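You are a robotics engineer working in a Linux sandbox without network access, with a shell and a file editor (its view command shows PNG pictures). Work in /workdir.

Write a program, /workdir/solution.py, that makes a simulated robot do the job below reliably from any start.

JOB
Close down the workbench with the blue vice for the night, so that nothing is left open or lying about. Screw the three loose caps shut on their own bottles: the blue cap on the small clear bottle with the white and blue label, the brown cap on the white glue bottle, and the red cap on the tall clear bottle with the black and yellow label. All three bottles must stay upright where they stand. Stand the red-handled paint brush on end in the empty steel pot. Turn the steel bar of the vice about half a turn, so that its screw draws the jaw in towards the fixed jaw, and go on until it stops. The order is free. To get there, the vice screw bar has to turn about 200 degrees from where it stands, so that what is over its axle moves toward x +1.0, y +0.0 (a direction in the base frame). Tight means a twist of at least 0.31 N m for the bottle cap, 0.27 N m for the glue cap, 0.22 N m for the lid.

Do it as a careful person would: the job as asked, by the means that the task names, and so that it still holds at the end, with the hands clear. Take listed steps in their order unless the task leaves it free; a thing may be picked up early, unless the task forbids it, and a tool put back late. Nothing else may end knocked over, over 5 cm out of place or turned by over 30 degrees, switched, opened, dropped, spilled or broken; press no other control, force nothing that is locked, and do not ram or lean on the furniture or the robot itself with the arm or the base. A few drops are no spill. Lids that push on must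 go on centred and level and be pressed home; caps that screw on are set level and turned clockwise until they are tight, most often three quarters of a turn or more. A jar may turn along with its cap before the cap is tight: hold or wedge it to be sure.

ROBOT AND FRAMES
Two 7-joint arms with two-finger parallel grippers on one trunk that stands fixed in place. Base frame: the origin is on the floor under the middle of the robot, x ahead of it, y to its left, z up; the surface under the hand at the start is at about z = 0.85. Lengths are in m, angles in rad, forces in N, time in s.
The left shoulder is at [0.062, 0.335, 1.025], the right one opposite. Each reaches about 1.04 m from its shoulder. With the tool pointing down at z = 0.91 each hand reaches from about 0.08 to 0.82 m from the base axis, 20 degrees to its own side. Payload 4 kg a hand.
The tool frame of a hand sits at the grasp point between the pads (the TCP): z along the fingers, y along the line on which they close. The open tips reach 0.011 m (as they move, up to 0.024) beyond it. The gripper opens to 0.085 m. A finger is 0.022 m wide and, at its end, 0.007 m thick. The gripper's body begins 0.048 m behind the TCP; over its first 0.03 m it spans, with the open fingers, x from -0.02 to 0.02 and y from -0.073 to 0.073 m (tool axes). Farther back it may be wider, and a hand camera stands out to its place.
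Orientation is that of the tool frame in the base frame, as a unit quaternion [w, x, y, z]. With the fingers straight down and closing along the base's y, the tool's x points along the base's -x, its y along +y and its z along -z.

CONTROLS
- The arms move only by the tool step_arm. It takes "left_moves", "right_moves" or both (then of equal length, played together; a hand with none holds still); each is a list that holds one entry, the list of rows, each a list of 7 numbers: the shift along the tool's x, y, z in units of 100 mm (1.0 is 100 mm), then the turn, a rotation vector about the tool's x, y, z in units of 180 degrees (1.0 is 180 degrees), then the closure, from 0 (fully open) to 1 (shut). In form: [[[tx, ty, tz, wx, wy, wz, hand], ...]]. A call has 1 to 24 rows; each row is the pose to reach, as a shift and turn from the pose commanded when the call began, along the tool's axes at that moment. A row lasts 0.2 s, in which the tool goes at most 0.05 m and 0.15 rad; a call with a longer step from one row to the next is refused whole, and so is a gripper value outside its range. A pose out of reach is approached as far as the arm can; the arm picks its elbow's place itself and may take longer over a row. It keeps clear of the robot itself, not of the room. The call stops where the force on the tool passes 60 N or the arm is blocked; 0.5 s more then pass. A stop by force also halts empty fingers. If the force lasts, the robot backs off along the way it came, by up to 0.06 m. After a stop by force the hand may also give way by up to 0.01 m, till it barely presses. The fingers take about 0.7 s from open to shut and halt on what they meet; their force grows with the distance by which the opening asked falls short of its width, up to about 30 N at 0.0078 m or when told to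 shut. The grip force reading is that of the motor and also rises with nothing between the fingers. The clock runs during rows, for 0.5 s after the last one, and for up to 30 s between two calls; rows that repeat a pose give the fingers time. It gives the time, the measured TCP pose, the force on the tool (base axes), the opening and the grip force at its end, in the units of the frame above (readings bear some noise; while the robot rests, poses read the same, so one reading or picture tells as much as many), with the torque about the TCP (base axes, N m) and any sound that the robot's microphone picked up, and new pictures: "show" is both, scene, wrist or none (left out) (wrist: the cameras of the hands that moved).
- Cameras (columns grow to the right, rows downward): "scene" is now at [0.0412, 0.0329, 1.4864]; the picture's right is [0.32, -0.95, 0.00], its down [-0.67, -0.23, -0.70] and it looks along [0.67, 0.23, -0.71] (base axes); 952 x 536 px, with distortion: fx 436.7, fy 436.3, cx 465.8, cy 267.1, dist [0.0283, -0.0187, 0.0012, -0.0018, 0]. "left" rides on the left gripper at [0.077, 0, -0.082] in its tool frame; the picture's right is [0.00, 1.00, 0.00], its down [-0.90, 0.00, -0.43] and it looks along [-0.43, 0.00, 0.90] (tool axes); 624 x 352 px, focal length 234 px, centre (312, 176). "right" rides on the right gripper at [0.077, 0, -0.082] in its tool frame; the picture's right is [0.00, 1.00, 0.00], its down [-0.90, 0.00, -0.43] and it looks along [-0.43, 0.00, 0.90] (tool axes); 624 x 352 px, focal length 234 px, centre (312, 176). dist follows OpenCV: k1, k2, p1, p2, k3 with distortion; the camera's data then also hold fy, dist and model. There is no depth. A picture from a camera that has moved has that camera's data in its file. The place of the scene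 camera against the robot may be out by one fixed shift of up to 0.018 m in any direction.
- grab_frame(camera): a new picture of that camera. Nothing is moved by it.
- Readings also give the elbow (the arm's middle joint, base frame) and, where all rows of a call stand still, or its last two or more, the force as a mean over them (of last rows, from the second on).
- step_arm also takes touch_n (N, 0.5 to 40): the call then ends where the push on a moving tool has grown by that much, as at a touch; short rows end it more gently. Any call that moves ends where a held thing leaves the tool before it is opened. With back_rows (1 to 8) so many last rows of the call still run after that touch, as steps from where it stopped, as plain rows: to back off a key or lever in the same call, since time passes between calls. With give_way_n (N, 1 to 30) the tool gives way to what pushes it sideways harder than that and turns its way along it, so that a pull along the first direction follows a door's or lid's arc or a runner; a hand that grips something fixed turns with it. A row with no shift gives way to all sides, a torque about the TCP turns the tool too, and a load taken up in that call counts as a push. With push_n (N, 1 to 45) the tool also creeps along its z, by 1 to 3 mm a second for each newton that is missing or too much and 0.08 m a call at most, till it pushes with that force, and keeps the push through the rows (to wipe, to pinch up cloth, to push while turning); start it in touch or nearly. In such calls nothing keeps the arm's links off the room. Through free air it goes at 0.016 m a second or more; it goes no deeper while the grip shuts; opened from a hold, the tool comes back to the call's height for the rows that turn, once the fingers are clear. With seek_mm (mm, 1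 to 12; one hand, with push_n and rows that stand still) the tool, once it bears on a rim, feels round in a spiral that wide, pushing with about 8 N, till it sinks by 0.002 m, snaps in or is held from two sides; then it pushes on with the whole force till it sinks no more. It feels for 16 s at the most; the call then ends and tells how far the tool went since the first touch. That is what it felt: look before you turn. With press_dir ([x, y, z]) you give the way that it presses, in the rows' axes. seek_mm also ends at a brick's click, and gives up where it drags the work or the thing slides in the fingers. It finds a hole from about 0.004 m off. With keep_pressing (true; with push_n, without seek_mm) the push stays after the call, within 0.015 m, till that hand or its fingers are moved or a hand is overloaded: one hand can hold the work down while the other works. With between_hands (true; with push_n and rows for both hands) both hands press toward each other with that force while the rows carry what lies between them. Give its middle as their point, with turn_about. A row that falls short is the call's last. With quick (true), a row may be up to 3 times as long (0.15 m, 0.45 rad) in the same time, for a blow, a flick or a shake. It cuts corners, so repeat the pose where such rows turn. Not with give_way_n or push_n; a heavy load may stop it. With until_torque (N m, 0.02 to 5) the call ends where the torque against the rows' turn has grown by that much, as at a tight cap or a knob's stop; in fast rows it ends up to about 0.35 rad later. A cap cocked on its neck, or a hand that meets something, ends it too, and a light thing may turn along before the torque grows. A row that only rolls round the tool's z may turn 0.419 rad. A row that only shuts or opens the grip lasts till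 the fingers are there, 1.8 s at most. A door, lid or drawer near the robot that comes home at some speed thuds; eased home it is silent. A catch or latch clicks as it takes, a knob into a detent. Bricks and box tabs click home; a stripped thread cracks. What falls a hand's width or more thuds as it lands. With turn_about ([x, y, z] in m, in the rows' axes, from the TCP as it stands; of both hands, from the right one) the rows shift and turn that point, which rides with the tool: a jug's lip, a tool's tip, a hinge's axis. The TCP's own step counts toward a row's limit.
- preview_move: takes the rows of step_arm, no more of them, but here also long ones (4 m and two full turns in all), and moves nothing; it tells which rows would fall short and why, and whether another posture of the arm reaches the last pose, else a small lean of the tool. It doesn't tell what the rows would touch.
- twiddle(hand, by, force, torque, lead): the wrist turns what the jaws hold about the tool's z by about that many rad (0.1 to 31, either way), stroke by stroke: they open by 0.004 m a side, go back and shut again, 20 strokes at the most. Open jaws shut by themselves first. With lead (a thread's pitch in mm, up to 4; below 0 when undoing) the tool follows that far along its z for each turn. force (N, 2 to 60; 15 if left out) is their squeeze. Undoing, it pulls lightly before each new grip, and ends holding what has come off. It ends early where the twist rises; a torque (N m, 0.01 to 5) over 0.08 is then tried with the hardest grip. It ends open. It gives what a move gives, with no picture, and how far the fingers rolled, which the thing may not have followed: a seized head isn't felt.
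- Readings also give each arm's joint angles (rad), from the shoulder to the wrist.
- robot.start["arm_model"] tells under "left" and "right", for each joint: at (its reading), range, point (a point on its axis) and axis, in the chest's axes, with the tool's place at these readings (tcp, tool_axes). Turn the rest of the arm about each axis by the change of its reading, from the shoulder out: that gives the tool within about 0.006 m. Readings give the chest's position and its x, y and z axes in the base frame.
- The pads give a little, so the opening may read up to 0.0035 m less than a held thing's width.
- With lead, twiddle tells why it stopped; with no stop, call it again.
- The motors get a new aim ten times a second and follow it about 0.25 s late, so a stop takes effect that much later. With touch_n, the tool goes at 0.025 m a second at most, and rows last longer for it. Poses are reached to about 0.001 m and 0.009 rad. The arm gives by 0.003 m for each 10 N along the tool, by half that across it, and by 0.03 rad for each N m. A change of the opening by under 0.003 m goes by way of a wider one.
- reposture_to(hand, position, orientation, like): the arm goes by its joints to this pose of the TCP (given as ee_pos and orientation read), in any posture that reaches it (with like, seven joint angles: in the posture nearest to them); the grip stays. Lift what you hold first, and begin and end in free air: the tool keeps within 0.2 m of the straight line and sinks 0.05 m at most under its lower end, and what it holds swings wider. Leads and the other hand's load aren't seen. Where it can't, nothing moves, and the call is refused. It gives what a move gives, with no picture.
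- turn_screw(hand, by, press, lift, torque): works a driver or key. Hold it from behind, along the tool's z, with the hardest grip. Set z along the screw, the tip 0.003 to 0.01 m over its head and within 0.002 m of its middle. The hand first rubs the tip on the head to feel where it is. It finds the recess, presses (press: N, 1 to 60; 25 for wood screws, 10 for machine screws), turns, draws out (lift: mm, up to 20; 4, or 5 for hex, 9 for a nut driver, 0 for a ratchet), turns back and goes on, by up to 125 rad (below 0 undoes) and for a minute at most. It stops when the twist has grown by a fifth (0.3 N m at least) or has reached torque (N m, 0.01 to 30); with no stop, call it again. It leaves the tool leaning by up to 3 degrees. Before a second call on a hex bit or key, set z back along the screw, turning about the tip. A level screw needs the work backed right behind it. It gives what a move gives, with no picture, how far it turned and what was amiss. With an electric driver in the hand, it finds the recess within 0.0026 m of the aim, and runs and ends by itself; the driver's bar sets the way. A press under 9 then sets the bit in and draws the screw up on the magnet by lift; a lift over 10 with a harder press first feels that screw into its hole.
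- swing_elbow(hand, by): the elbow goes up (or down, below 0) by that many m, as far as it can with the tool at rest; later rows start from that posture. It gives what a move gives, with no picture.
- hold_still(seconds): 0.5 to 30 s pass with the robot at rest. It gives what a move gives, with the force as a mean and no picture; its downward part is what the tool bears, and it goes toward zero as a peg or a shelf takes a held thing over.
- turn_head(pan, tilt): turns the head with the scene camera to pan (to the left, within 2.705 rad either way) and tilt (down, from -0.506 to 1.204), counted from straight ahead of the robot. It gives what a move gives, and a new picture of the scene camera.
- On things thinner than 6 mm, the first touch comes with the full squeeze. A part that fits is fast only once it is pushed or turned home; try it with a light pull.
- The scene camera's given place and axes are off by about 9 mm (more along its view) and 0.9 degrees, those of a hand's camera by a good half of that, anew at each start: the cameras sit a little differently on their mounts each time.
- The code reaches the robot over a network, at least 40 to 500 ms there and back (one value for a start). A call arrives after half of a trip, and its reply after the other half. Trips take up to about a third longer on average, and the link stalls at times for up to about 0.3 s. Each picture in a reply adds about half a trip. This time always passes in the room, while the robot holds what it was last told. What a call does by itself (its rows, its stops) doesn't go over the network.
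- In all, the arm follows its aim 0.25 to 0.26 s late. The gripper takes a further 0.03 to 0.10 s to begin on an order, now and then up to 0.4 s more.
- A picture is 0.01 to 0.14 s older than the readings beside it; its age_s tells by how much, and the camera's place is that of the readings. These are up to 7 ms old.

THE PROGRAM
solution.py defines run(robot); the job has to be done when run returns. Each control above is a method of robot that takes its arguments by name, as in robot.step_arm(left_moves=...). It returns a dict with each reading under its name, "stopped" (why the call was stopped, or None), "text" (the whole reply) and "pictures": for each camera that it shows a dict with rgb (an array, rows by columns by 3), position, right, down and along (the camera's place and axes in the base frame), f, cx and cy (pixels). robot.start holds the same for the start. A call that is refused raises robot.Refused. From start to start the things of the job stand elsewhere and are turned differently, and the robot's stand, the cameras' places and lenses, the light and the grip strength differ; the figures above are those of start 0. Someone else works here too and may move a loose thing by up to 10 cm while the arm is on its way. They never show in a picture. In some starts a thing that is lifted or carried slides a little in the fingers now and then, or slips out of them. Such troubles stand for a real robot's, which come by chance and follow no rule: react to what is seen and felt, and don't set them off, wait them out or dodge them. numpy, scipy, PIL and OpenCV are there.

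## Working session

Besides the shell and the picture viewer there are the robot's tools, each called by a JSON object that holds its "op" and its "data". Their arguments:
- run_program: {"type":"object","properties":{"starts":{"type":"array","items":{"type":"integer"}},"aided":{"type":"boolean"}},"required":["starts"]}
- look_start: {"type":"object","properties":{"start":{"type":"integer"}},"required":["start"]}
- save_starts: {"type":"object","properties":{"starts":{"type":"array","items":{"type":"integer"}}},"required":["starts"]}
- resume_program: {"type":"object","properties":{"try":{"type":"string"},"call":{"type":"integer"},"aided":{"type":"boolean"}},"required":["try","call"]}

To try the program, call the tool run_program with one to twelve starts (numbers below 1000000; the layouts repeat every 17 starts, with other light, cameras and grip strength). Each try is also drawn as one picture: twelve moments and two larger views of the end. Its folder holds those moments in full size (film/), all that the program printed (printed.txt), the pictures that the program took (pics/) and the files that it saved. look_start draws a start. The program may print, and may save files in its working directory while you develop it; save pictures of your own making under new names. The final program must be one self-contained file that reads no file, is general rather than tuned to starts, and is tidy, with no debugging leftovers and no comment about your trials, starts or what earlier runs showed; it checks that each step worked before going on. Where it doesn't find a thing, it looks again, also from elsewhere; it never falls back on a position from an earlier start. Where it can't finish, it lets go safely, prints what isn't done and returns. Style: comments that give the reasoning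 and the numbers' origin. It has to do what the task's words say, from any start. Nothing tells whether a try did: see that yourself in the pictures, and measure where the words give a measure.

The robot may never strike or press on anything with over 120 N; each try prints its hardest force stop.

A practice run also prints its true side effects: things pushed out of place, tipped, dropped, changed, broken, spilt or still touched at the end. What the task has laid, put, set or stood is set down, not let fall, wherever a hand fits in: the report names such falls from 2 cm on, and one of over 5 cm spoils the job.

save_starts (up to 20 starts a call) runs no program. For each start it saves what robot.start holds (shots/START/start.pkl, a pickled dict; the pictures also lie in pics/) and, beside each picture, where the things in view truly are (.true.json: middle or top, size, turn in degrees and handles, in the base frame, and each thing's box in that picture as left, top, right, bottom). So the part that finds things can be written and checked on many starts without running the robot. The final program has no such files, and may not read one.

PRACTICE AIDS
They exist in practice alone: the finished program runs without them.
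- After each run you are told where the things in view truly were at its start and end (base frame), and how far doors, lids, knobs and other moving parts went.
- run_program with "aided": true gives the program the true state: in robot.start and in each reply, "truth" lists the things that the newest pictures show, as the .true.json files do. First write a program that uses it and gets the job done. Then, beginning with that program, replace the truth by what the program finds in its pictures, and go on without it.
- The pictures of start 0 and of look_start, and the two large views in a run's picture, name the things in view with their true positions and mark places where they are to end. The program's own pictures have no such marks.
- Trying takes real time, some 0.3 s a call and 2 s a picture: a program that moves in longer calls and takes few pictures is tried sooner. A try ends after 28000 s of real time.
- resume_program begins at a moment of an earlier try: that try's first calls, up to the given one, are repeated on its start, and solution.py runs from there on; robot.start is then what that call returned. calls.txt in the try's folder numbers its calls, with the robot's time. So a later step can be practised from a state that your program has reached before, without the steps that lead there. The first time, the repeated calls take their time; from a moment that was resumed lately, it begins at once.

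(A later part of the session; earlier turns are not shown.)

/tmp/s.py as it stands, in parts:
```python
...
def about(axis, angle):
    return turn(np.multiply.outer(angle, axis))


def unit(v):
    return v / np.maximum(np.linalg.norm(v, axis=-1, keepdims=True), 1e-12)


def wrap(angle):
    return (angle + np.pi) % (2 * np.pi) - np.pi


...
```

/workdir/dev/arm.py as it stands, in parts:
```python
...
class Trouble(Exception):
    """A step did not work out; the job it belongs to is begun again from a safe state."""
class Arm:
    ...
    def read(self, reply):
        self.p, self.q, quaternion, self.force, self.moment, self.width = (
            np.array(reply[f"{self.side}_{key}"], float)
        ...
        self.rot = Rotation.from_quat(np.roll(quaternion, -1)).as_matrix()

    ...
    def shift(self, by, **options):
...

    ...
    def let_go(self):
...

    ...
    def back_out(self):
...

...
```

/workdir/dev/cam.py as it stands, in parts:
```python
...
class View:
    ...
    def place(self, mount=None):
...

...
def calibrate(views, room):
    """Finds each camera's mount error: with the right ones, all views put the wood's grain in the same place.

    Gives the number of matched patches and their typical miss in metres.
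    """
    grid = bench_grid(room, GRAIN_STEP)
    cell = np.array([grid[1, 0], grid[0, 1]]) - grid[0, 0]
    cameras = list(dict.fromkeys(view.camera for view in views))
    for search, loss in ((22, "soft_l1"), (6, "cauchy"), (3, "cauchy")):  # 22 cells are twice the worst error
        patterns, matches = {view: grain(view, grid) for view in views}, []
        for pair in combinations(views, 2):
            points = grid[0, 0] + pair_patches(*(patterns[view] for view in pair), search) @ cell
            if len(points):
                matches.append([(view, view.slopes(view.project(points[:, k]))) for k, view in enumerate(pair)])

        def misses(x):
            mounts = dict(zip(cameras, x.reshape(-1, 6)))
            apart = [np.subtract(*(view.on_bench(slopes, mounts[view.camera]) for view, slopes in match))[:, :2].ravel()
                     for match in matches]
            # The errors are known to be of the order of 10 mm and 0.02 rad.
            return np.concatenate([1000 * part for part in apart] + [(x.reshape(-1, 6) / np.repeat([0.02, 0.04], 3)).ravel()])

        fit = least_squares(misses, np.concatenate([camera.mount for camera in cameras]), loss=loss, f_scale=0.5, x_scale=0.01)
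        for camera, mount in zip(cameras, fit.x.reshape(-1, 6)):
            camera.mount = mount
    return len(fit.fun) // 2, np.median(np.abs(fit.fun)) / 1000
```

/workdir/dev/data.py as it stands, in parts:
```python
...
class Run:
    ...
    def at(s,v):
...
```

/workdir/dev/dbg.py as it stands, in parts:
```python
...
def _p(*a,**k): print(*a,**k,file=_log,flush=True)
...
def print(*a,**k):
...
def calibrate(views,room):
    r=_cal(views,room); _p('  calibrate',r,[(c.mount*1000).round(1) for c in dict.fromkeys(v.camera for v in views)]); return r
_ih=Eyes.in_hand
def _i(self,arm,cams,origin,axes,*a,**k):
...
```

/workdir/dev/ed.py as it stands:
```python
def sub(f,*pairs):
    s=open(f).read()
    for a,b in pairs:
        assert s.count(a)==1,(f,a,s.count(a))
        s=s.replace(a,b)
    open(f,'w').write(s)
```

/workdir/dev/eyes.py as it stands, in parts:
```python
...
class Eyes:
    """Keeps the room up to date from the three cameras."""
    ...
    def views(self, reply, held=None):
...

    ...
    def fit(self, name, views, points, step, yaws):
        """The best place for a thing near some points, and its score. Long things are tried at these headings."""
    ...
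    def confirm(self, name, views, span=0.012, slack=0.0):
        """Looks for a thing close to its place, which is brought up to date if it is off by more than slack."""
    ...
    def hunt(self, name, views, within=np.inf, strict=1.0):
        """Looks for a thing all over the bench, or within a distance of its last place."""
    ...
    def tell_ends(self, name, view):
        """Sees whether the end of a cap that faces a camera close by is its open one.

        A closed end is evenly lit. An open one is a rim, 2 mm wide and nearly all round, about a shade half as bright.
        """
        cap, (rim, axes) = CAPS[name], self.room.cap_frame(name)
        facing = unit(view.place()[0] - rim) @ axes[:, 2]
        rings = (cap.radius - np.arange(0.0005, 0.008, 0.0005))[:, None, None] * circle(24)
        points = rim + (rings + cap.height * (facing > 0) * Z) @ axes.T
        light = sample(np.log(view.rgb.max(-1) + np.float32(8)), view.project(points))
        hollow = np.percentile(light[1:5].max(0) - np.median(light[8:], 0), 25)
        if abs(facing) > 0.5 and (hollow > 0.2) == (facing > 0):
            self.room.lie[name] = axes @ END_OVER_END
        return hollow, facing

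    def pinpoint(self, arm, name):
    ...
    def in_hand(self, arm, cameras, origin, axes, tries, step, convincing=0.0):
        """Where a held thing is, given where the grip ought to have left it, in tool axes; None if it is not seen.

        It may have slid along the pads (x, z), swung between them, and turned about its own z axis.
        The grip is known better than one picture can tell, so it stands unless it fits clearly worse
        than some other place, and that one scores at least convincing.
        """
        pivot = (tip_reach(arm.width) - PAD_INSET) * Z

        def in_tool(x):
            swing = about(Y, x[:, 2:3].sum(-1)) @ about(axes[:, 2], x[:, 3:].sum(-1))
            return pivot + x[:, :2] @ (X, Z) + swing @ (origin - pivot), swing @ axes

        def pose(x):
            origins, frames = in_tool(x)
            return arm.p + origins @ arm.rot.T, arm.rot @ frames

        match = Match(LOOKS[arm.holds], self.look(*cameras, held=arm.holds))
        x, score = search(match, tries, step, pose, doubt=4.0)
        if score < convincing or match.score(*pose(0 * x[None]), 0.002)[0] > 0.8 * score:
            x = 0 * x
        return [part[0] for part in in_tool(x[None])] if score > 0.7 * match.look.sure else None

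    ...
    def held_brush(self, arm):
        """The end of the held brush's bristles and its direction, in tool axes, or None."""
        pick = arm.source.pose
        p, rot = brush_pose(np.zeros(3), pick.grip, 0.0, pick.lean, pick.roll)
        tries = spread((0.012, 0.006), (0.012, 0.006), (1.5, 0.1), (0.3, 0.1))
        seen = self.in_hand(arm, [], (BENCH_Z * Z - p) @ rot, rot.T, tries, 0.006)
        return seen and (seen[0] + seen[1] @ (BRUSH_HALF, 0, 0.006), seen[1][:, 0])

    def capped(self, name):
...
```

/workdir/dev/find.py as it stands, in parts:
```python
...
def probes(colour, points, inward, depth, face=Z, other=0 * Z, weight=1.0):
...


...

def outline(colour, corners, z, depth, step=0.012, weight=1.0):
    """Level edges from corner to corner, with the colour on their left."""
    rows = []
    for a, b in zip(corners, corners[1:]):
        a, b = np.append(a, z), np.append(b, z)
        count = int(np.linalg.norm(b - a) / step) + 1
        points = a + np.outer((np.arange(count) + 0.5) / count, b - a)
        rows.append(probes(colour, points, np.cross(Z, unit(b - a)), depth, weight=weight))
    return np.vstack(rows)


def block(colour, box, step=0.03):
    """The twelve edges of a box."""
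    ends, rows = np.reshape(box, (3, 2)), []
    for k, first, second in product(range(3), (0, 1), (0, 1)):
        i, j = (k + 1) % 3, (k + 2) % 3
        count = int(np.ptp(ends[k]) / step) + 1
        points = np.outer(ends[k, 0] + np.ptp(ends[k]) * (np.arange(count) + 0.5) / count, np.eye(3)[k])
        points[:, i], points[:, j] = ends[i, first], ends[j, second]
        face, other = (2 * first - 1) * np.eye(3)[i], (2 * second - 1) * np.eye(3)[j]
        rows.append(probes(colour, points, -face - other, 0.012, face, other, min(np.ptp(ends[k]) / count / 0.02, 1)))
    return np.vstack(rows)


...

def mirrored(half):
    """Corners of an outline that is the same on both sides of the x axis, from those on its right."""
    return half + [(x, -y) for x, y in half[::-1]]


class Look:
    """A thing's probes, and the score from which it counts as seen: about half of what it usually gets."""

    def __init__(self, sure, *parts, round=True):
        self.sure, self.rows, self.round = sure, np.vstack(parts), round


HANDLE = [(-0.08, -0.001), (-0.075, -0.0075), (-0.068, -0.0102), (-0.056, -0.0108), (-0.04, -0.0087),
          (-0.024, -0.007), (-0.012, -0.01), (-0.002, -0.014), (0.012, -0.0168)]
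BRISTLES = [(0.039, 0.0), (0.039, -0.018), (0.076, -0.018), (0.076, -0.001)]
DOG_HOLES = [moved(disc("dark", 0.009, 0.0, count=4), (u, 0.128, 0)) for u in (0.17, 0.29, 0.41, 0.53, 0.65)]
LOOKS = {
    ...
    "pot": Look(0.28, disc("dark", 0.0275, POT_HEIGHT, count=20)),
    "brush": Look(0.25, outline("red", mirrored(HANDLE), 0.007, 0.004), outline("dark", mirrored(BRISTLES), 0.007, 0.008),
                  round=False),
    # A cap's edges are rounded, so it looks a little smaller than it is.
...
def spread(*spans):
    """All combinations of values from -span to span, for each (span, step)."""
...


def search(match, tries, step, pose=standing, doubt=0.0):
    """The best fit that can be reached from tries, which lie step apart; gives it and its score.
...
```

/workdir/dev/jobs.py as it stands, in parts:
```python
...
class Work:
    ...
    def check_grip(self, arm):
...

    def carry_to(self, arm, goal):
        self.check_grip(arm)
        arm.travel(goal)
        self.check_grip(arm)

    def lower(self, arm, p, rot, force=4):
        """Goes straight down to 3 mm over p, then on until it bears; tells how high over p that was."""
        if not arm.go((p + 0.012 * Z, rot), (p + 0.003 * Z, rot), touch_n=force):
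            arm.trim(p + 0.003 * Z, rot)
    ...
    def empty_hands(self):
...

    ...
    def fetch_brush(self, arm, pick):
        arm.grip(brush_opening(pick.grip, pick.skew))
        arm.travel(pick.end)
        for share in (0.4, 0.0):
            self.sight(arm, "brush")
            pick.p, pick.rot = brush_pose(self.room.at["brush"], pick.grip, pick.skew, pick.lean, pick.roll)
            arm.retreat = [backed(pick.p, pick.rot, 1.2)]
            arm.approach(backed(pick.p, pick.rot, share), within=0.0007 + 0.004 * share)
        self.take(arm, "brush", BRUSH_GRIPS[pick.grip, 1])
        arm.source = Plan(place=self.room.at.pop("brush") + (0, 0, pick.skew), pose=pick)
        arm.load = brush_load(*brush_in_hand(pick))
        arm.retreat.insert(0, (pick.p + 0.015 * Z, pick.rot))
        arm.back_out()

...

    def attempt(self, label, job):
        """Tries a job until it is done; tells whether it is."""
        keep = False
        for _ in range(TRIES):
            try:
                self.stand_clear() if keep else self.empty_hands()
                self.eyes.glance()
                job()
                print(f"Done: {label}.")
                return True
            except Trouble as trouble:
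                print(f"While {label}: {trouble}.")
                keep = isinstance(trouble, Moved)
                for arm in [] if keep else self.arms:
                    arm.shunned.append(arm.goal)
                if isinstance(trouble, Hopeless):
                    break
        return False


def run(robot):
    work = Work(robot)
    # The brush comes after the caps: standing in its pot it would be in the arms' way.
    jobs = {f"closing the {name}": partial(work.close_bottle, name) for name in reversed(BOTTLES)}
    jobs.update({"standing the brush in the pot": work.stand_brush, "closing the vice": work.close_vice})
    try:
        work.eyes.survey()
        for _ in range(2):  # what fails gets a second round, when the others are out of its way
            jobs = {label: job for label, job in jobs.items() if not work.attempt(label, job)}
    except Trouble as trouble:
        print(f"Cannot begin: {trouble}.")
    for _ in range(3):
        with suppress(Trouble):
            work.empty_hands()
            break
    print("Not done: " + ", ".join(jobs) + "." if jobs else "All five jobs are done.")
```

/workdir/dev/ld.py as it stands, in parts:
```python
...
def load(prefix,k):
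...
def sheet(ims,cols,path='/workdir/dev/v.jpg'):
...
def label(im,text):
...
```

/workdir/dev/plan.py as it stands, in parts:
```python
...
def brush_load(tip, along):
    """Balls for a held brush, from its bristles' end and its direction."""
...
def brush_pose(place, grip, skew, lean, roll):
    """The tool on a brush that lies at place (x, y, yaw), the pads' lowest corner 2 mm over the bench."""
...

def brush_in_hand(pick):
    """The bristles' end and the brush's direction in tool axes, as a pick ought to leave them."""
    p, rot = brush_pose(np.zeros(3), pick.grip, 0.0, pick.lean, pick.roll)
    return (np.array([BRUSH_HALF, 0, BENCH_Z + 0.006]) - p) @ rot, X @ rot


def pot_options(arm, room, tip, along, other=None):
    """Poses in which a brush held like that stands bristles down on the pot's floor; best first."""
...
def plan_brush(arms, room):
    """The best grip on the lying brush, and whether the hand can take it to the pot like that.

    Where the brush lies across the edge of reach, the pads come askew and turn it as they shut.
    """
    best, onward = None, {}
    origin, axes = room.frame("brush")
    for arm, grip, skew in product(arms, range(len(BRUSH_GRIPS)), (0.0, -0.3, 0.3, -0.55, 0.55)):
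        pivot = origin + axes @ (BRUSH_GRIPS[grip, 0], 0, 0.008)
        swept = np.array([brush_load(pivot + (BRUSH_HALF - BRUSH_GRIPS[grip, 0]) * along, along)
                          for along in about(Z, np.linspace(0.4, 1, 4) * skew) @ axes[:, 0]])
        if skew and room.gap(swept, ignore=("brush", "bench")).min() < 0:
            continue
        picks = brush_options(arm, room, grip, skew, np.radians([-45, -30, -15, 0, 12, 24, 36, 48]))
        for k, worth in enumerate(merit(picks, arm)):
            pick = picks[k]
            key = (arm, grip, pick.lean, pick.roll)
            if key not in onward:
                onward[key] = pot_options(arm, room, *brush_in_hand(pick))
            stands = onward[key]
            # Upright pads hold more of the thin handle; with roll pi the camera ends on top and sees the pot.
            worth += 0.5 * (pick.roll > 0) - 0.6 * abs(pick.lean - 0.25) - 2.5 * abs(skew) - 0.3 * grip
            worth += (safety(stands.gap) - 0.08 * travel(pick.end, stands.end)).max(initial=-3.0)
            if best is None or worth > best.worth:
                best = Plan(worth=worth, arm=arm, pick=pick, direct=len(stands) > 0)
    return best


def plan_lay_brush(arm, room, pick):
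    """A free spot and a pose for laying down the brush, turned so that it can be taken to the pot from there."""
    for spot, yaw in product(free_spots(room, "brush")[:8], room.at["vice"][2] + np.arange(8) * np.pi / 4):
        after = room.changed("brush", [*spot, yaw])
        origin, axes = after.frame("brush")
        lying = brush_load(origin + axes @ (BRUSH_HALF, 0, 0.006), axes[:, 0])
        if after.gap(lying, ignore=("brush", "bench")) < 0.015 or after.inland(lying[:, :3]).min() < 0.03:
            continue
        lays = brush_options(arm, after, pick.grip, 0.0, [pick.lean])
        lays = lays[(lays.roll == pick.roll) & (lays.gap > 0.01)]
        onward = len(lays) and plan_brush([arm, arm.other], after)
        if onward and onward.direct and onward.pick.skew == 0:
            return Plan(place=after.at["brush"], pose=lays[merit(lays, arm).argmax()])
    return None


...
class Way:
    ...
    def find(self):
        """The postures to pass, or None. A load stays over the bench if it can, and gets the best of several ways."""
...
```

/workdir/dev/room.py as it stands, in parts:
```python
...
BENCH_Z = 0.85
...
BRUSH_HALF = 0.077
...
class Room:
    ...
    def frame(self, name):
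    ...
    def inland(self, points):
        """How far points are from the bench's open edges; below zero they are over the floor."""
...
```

```bash
cd /workdir/dev; cp -r /workdir/dev /tmp/dev_before_ctx7; python3 - <<'E'
from ed import sub
import re
src=open('find.py').read()
a=src.index('def outline('); b=src.index('def block(')
src=src[:a]+'''def rod(colour, stations, thick):
    """A flat rod along x, its middle 6 mm up, as eight facets; stations are places along it, with its half width."""
    out, face, other = (about(X, (2 * np.arange(8) + half) * np.pi / 8)[:, :, 1] for half in (0, 1, -1))
    rows = []
    for (x0, width0), (x1, width1) in zip(stations, stations[1:]):
        half = np.array([0, width0 + width1, thick]) / 2
        points = half * unit(half * out) + ((x0 + x1) / 2, 0, 0.006)
        inward = unit(np.outer(np.abs(out[:, 1]) * (width1 - width0) / (x1 - x0), X) - out)
        rows.append(probes(colour, points, inward, 0.45 * half[1], face, other))
    return np.vstack(rows)


'''+src[b:]
a=src.index('def mirrored('); b=src.index('class Look')
src=src[:a]+src[b:]
a=src.index('HANDLE = ['); b=src.index('DOG_HOLES')
src=src[:a]+'''HANDLE = [(-0.075, 0.0075), (-0.068, 0.0102), (-0.056, 0.0108), (-0.04, 0.0087), (-0.024, 0.007), (-0.012, 0.01),
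          (-0.002, 0.014), (0.012, 0.0168)]
BRISTLES = [(x, 0.018) for x in np.linspace(0.039, 0.076, 4)]
'''+src[b:]
open('find.py','w').write(src)
sub('find.py',('''outline("red", mirrored(HANDLE), 0.007, 0.004), outline("dark", mirrored(BRISTLES), 0.007, 0.008),
                  round=False),''','''rod("red", HANDLE, 0.01), rod("dark", BRISTLES, 0.008),
                  probes("red", [(-0.078, y, 0.006) for y in (-0.004, 0.004)], X, 0.004, Z, -Z),
                  probes("dark", [(0.076, y, 0.006) for y in (-0.012, 0, 0.012)], -X, 0.008, Z, -Z), round=False),'''))
E
cat > t_lb.py <<'E'
"""lying brush: confirm / hunt on records, old vs new model"""
import sys
if sys.argv[1]=='old': sys.path.insert(0,'/tmp/dev_before_ctx7')
from ld import *
import re,eyes,find,time
S=[]
def srch(*a,**k):
    r=find.search(*a,**k); S.append(r[1]); return r
eyes.search=srch
for d in sorted(glob.glob('/workdir/runs/0*')):
    run=d.split('/')[-1]
    if run<'018' or not glob.glob(d+'/v030.pkl'): continue
    log=open(d+'/log.txt').read(); out=[]
    for m in list(re.finditer(r"pinpoint \['brush'\] t=\S+ real=\d+ v(\d+)",log))[:2]:
        s=load(run,int(m.group(1))); t=s.truth.get('brush')
        if not t: continue
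        s.eyes.confirm('brush',s.views()); e=wrap(s.room.at['brush']-[*t['centre'][:2],np.radians(t['yaw'])])*1000
        out.append(f'{S[-1]:.2f} {e.round().astype(int)}'.ljust(20))
    k=int(re.search(r"glance \[\] t=\S+ real=\d+ v(\d+)",log).group(1))
    ss=[load(run,j) for j in (k-2,k-1,k)]; s=ss[-1]; views=[s.eyes.views(x.rec)[0] for x in ss]
    t=next((x.truth['brush'] for x in ss if 'brush' in x.truth),None); t0=time.time()
    s.eyes.hunt('brush',views); e=wrap(s.room.at['brush']-[*t['centre'][:2],np.radians(t['yaw'])])*1000 if t else np.zeros(1)
    print(run[9:],*out,f'hunt {S[-1]:.2f} {e.round().astype(int)} {time.time()-t0:.0f}s'.ljust(28))
E
export OMP_NUM_THREADS=1; python3 t_lb.py old > o1.txt & python3 t_lb.py new > o2.txt; wait; paste o1.txt o2.txt
```

```text
102 0.55 [-1  1 -3]      0.48 [-2  0 -3]      hunt 0.46 [  1   3 -12] 1s  	102 0.55 [  0   1 -10]   0.51 [ 0  1 -6]      hunt 0.48 [-1  1 -4] 1s     
103 0.58 [-1  0 -1]      0.47 [-3 -2 -8]      hunt 0.36 [ -2   1 -15] 1s  	103 0.57 [ 0  0 -3]      0.52 [ 0  0 -7]      hunt 0.40 [-2  1 -5] 1s     
104 0.54 [-1  1 -3]      0.49 [-2  0 -3]      hunt 0.37 [ -2   1 -11] 1s  	104 0.56 [ 0  2 -3]      0.49 [ 1  1 -3]      hunt 0.41 [-2  1  8] 1s     
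109 0.52 [ -1   1 -17]   0.50 [-2 -1 -8]      hunt 0.39 [-1  2 -9] 1s     	109 0.53 [  0   2 -18]   0.46 [  0   1 -12]   hunt 0.43 [ -1   2 -17] 1s  
110 0.32 [  1   2 -10]   0.06 [-48 -75  42]   hunt 0.48 [  0   2 -15] 1s  	110 0.36 [ 1  2 -5]      0.09 [-48 -75  42]   hunt 0.51 [  0   1 -17] 1s  
112 0.33 [-1  1  7]      0.46 [ 3 -1  6]      hunt 0.36 [ 0  1 -8] 1s     	112 0.35 [-1  1 -3]      0.47 [ 3 -2 -2]      hunt 0.41 [ 0  1 -1] 1s     
103 0.59 [-1  0 -1]      0.49 [-3 -1 -7]      hunt 0.37 [-1  1 -7] 1s     	103 0.58 [-1  0 -1]      0.49 [ 0  0 -7]      hunt 0.41 [-1  1 -5] 1s     
100 0.63 [0 1 3]         0.66 [-1  2  3]      hunt 0.42 [ 0 -1 -1] 1s     	100 0.65 [0 1 7]         0.68 [-1  2  2]      hunt 0.44 [ 0 -1  0] 1s     
101 0.53 [-1  2  7]      0.41 [ 0  8 -9]      hunt 0.38 [-2 -1 15] 1s     	101 0.60 [0 0 1]         0.52 [  1  -1 -15]   hunt 0.41 [-1  0 15] 1s     
105 0.45 [ -1   0 -18]   0.43 [ -2  -1 -12]   hunt 0.44 [  0   1 -21] 1s  	105 0.46 [ -3  -1 -27]   0.46 [ -2  -1 -11]   hunt 0.48 [-1  1 -8] 1s     
106 0.57 [0 1 4]         0.56 [ 0  1 -6]      hunt 0.36 [-2  0 15] 1s     	106 0.59 [-1  1  4]      0.56 [ 0  1 -6]      hunt 0.41 [-1  1  9] 1s     
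107 0.48 [-1  1 -9]      0.48 [-2  1 -9]      hunt 0.47 [ -1   1 -10] 1s  	107 0.50 [-2  1 -8]      0.51 [-1  1 -9]      hunt 0.49 [-1  1 -9] 1s     
108 0.55 [-3  0 -7]      0.62 [-4  0  0]      hunt 0.45 [  0   2 -15] 1s  	108 0.53 [ 0  1 -7]      0.58 [ 1  1 -5]      hunt 0.47 [ -1   2 -13] 1s  
```

```bash
cd /workdir/dev; python3 - <<'E'
from ed import sub
sub('plan.py',
('''def brush_in_hand(pick):
    """The bristles' end and the brush's direction in tool axes, as a pick ought to leave them."""
    p, rot = brush_pose(np.zeros(3), pick.grip, 0.0, pick.lean, pick.roll)
    return (np.array([BRUSH_HALF, 0, BENCH_Z + 0.006]) - p) @ rot, X @ rot
''','''def brush_grasp(pick):
    """The brush's frame in tool axes, as a pick ought to leave it."""
    p, rot = brush_pose(np.zeros(3), pick.grip, 0.0, pick.lean, pick.roll)
    return (BENCH_Z * Z - p) @ rot, rot.T


def bristles(origin, axes):
    """The bristles' end and the brush's direction, from its frame."""
    return origin + axes @ (BRUSH_HALF, 0, 0.006), axes[:, 0]
'''),
("pot_options(arm, room, *brush_in_hand(pick))","pot_options(arm, room, *bristles(*brush_grasp(pick)))"),
('''        origin, axes = after.frame("brush")
        lying = brush_load(origin + axes @ (BRUSH_HALF, 0, 0.006), axes[:, 0])
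''','''        lying = brush_load(*bristles(*after.frame("brush")))
'''))
sub('eyes.py',
('''        """The end of the held brush's bristles and its direction, in tool axes, or None."""
        pick = arm.source.pose
        p, rot = brush_pose(np.zeros(3), pick.grip, 0.0, pick.lean, pick.roll)
        tries = spread((0.012, 0.006), (0.012, 0.006), (1.5, 0.1), (0.3, 0.1))
        seen = self.in_hand(arm, [], (BENCH_Z * Z - p) @ rot, rot.T, tries, 0.006)
        return seen and (seen[0] + seen[1] @ (BRUSH_HALF, 0, 0.006), seen[1][:, 0])
''','''        """The held brush's frame in tool axes, or None. Its long lever may swing it far between the pads."""
        tries = spread((0.012, 0.006), (0.012, 0.006), (1.5, 0.1), (0.3, 0.1))
        return self.in_hand(arm, [], *arm.source.grasp, tries, 0.006)
'''),
("        return hollow, facing\n",""),
("given where the grip ought to have left it, in tool axes; None if it is not seen.","given where it is believed to be, in tool axes; None if it is not seen."),
("The grip is known better than one picture can tell, so it stands","The grip is known better than one picture can tell, so the belief stands"))
sub('cam.py',
('''    """Finds each camera's mount error: with the right ones, all views put the wood's grain in the same place.

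    Gives the number of matched patches and their typical miss in metres.
    """''','''    """Finds each camera's mount error: with the right ones, all views put the wood's grain in the same place."""'''),
("    return len(fit.fun) // 2, np.median(np.abs(fit.fun)) / 1000\n",""))
sub('jobs.py',
('''        arm.source = Plan(place=self.room.at.pop("brush") + (0, 0, pick.skew), pose=pick)
        arm.load = brush_load(*brush_in_hand(pick))
''','''        arm.source = Plan(place=self.room.at.pop("brush") + (0, 0, pick.skew), pose=pick, grasp=brush_grasp(pick))
        arm.load = brush_load(*bristles(*arm.source.grasp))
'''),
('''        self.check_grip(arm)
        seen = self.eyes.held_brush(arm)
        if seen is None:
            raise Trouble("the brush is not properly in the fingers")
        arm.load = brush_load(*seen)
        return seen
''','''        """Sees how the brush sits in the fingers; gives its bristles' end and its direction in tool axes."""
        self.check_grip(arm)
        grasp = self.eyes.held_brush(arm)
        if grasp is None:
            raise Trouble("the brush is not properly in the fingers")
        arm.source.grasp, arm.load = grasp, brush_load(*bristles(*grasp))
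        return bristles(*grasp)
'''),
('''    def attempt(self, label, job):
        """Tries a job until it is done; tells whether it is."""
''','''    # The order of things

    def attempt(self, label, job):
        """Tries a job until it is done; tells whether it is."""
'''),
('''            except Trouble as trouble:
                print(f"While {label}: {trouble}.")
''','''            except (Trouble, ValueError, LookupError) as trouble:  # the latter from a search with nothing to choose from
                print(f"While {label}: {trouble}.")
'''),
('''                    break
        return False

''','''                    break
        return False

    def finish(self):
        """Leaves the hands empty and clear. A load that cannot be taken to a free spot is set down right below."""
        for _ in range(3):
            with suppress(Trouble):
                self.empty_hands()
                return
        for arm in self.arms:
            with suppress(Trouble):
                if arm.holds and self.room.inland(arm.p) > 0.03:
                    arm.retreat = [(arm.p, arm.rot)]
                    arm.shift((BENCH_Z - arm.p[2]) * Z, touch_n=3)
                    arm.let_go()
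                arm.back_out()
            if arm.holds:
                print(f"The {arm.side} hand has found no place for the {arm.holds}.")

'''),
('''    for _ in range(3):
        with suppress(Trouble):
            work.empty_hands()
            break
    print(''','''    work.finish()
    print('''))
sub('dbg.py',("_p('  calibrate',r,","_p('  calibrate',"),
("_ih=Eyes.in_hand","""def _tb(n):
    f=getattr(Work,n)
    def g(self,*a):
        try: return f(self,*a)
        except (ValueError,LookupError):
            import traceback; _p('TRACE',traceback.format_exc()); raise
    setattr(Work,n,g)
for _x in ('close_bottle','stand_brush','close_vice','empty_hands'): _tb(_x)
_te=Eyes.tell_ends
def _e(self,name,view):
    a=self.room.lie[name][:,2].copy(); _te(self,name,view); return (a.round(1),self.room.lie[name][:,2].round(1),_T.get(name,{}).get('tilt'))
Eyes.tell_ends=_e
_ih=Eyes.in_hand"""))
E
python3 build.py kin room plan arm cam find eyes jobs dbg
```

```text
(no output)
```

{"op": "run_program", "data": {"starts": [111], "aided": true}}

```text
start 111: the program ran to its end; ended at 583 s after 353 calls; force stops 0; side effects: none; picture: runs/022_start111/film.png
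truly, at the start (base frame, m): alcohol bottle middle [0.654, 0.303, 0.924], turned -165.0 degrees; round glue bottle middle [0.447, 0.157, 0.914], turned 173.0 degrees; sugar soap bottle middle [0.712, 0.143, 0.971], turned 14.0 degrees; paint brush middle [0.595, -0.066, 0.856], turned -80.0 degrees; brush pot middle [0.787, -0.094, 0.89], turned -111.0 degrees; foam model stand middle [1.564, -1.513, 0.943], turned -90.0 degrees; vice screw bar middle [0.38, -0.199, 0.896], turned to 200.0 degrees (shut 0.0, open 200.0); vice jaw middle [0.38, -0.124, 0.92], slid to 0.0033 (shut 0.0, open 0.08); glue cap middle [0.384, 0.07, 0.858], turned -90.0 degrees; wood stain tin middle [0.45, 0.375, 0.909], turned -10.0 degrees; bottle cap middle [0.474, 0.07, 0.858], turned -90.0 degrees; lid middle [0.564, 0.07, 0.861], turned -90.0 degrees
truly, at the end (base frame, m): alcohol bottle middle [0.654, 0.303, 0.924], turned -165.0 degrees; round glue bottle middle [0.447, 0.158, 0.914], turned 173.0 degrees; sugar soap bottle middle [0.712, 0.143, 0.971], turned 14.0 degrees; paint brush middle [0.798, -0.08, 0.924], turned -131.0 degrees; brush pot middle [0.787, -0.094, 0.89], turned -111.0 degrees; foam model stand middle [1.564, -1.513, 0.943], turned -90.0 degrees; vice screw bar middle [0.38, -0.195, 0.896], turned to -0.0 degrees (shut 0.0, open 200.0); glue cap middle [0.447, 0.158, 0.974], turned -82.0 degrees
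truly, parts that move: vice screw bar turns from 0 (shut) to 200 (open) degrees: 200 at the start, -0 to 200 on the way, -0 at the end; vice jaw slides from 0 (shut) to 80 (open) mm: 3.3 at the start, -0 to 3.3 on the way, -0 at the end; left side bench drawer slides from 0 (shut) to 385 (open) mm: 0 at the start, 0 to 0 on the way, 0 at the end
Done: closing the glue bottle.
Done: closing the small bottle.
Done: closing the tall bottle.
While standing the brush in the pot: the right arm was stopped on its way: stopped (right hand): the held thing left the tool; the commanded pose is now the measured one.
While standing the brush in the pot: the brush has slipped out of the fingers.
While standing the brush in the pot: the brush has slipped out of the fingers.
Done: standing the brush in the pot.
Done: closing the vice.
All five jobs are done.
```

```bash
cd /workdir; grep -n -A60 "Done: closing the tall" runs/022_start111/log.txt | cut -c1-230
```

```text
94:Done: closing the tall bottle.
95-  glance [] t=418.8 real=3 v51 None
96-      confirm brush 1v s=0.43 True err [-0.   2.6  4. ]
97-  pinpoint ['brush'] t=427.3 real=1 v52 right [0.5819 0.0041 0.9776] w 0.0434 True
98-      confirm brush 1v s=0.42 True err [-0.5  1.1 -1.3]
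99-  pinpoint ['brush'] t=430.8 real=1 v53 right [ 0.585  -0.0035  0.9127] w 0.0434 True
100-  fetch_brush [] t=436.5 real=18 v53 right [0.583  0.0038 0.98  ] w 0.0215 None
101-      in_hand ['0.28'] [0. 0. 0.] err [-1.6 -0.7  0.5]
102-  held_brush [] t=436.5 real=4 v56 right [0.583  0.0038 0.98  ] w 0.0215 2
103-    text: 442.3 heard: thud, thud
104-    stop: 443.1 stopped (right hand): the held thing left the tool; the commanded pose is now the measured one [array([0.2, 0.3, 1.2]), array([ 0.4,  0.5, -0.4])]
105-While standing the brush in the pot: the right arm was stopped on its way: stopped (right hand): the held thing left the tool; the commanded pose is now the measured one.
106-  glance [] t=450.0 real=3 v59 None
107-  potted [] t=450.0 real=3 v62 False
108-      potted ['0.00']
109-      hunt brush 3v s=0.41 True err [-1.9  1.6 -5.3]
110-      confirm brush 1v s=0.55 True err [-0.2  0.4  8.7]
111-  pinpoint ['brush'] t=462.3 real=1 v66 right [0.713  0.0272 0.9781] w 0.0479 True
112-      confirm brush 1v s=0.56 True err [-0.2 -1.4  6.6]
113-  pinpoint ['brush'] t=466.6 real=1 v67 right [0.7202 0.0371 0.9112] w 0.0479 True
114-    stop: 474.8 stopped in row 4 (right hand): the held thing left the tool; the commanded pose is now the measured one [array([ 0.6, -0.9,  0.6]), array([ 0. ,  0.1, -4.2])]
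115-  fetch_brush [] t=474.8 real=22 v67 right [0.717  0.0346 0.9004] w 0.0 None
116-While standing the brush in the pot: the brush has slipped out of the fingers.
117-  glance [] t=484.1 real=3 v70 None
118-  potted [] t=484.1 real=3 v73 False
119-      potted ['0.00']
120-      hunt brush 3v s=0.42 True err [ -0.9   0.4 -20.3]
121-      confirm brush 1v s=0.58 True err [ -0.4  -0.6 -18.2]
122-  pinpoint ['brush'] t=496.1 real=1 v77 right [0.7086 0.0204 0.9776] w 0.04 True
123-      confirm brush 1v s=0.62 True err [ -0.4  -1.4 -18.2]
124-  pinpoint ['brush'] t=499.6 real=1 v78 right [0.7136 0.0315 0.9113] w 0.04 True
125-  fetch_brush [] t=505.5 real=16 v78 right [0.7099 0.0185 0.9787] w 0.0155 None
126-      in_hand ['0.31'] [0. 0. 0.] err [-0.8 -0.1  1.3]
127-  held_brush [] t=505.5 real=3 v81 right [0.7099 0.0185 0.9787] w 0.0155 2
128-      confirm pot 1v s=0.00 False err [-0.6  0.4]
129-      confirm pot 3v s=0.57 True err [-0.6  0.4]
130-  pinpoint ['pot'] t=513.6 real=3 v84 right [ 0.7822 -0.1156  1.0698] w 0.0152 True
131-      in_hand ['0.43'] [ 2.6 -0.   1. ] err [ 0.9 -1.2 -1.2]
132-  held_brush [] t=513.6 real=3 v87 right [ 0.7822 -0.1156  1.0698] w 0.0152 2
133-    stop: 526.8 stopped in row 1 (right hand): the held thing left the tool; the commanded pose is now the measured one [array([-0.4,  0.1, -0.4]), array([ 0.3,  0. , -0.5])]
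134-  !lower: the brush has slipped out of the fingers
135-While standing the brush in the pot: the brush has slipped out of the fingers.
136-  glance [] t=537.4 real=3 v90 None
137-  potted [] t=537.4 real=2 v93 True
138-      potted ['0.40']
139-Done: standing the brush in the pot.
140-  glance [] t=537.4 real=3 v96 None
141-      score 0.74
142-  bar_angle [] t=543.9 real=1 v97 right [ 0.3022 -0.211   1.0334] w 0.0401 0.3507963267948966
143-  push_bar [] t=561.0 real=16 v97 right [ 0.3663 -0.2103  1.0493] w 0.0 False
144-      score 0.56
145-  bar_angle [] t=561.0 real=1 v98 right [ 0.3663 -0.2103  1.0493] w 0.0 2.2707963267948967
146-    stop: 575.7 stopped in row 19 (right hand): the force on the tool changed by as much as was asked; the commanded pose now  [array([-0.1,  0. ,  0.5]), array([-1.4, -2.7,  1.4])]
147-  push_bar [] t=578.0 real=17 v98 right [ 0.3693 -0.2103  1.0457] w 0.0 True
148-      score 0.62
149-  bar_angle [] t=578.0 real=1 v99 right [ 0.3693 -0.2103  1.0457] w 0.0 0.010796326794896505
150-Done: closing the vice.
151-All five jobs are done.
```

```bash
cd /workdir; grep -n " 4[67][0-9]\.\| 52[0-9]\." runs/022_start111/calls.txt | cut -c1-200 | head -30; cd dev; cat > t_x.py <<'E'
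from ld import *
ims=[]
for k in (66,67,70,77,78):
    s=load('022',k)
    for v in s.views():
        t=s.truth.get('brush'); print(k,t and (t['centre'],t['yaw'],t.get('tilt')), s.rec['reply']['right_orientation'])
        if k!=70: ims.append(label(cv2.resize(v.rgb,(624,352)),str(k)))
sheet(ims,2)
E
OMP_NUM_THREADS=1 python3 t_x.py
```

```text
267:267 462.3 s reposture_to
268:268 462.4 s grab_frame
269:269 465.8 s step_arm
270:270 466.6 s step_arm
271:271 466.8 s grab_frame
272:272 468.8 s step_arm
273:273 469.6 s step_arm
274:274 470.4 s step_arm
275:275 471.3 s step_arm
276:276 472.1 s step_arm
277:277 473.5 s step_arm
278:278 474.8 s step_arm
279:279 476.4 s step_arm
313:313 523.6 s step_arm
314:314 524.4 s step_arm
315:315 525.2 s step_arm
316:316 526.0 s step_arm
317:317 526.8 s step_arm
318:318 528.5 s step_arm
319:319 529.7 s step_arm
66 ([0.721, 0.019, 0.856], -95.0, 0) [0.108, -0.553, 0.823, 0.07]
67 ([0.721, 0.019, 0.856], -95.0, 0) [0.109, -0.556, 0.82, 0.075]
70 ([0.708, 0.015, 0.856], -108.0, 0) [0.053, 0.922, -0.143, 0.357]
77 ([0.708, 0.015, 0.856], -108.0, 0) [0.107, -0.575, 0.808, 0.075]
78 ([0.708, 0.015, 0.856], -108.0, 0) [0.108, -0.575, 0.808, 0.076]
```

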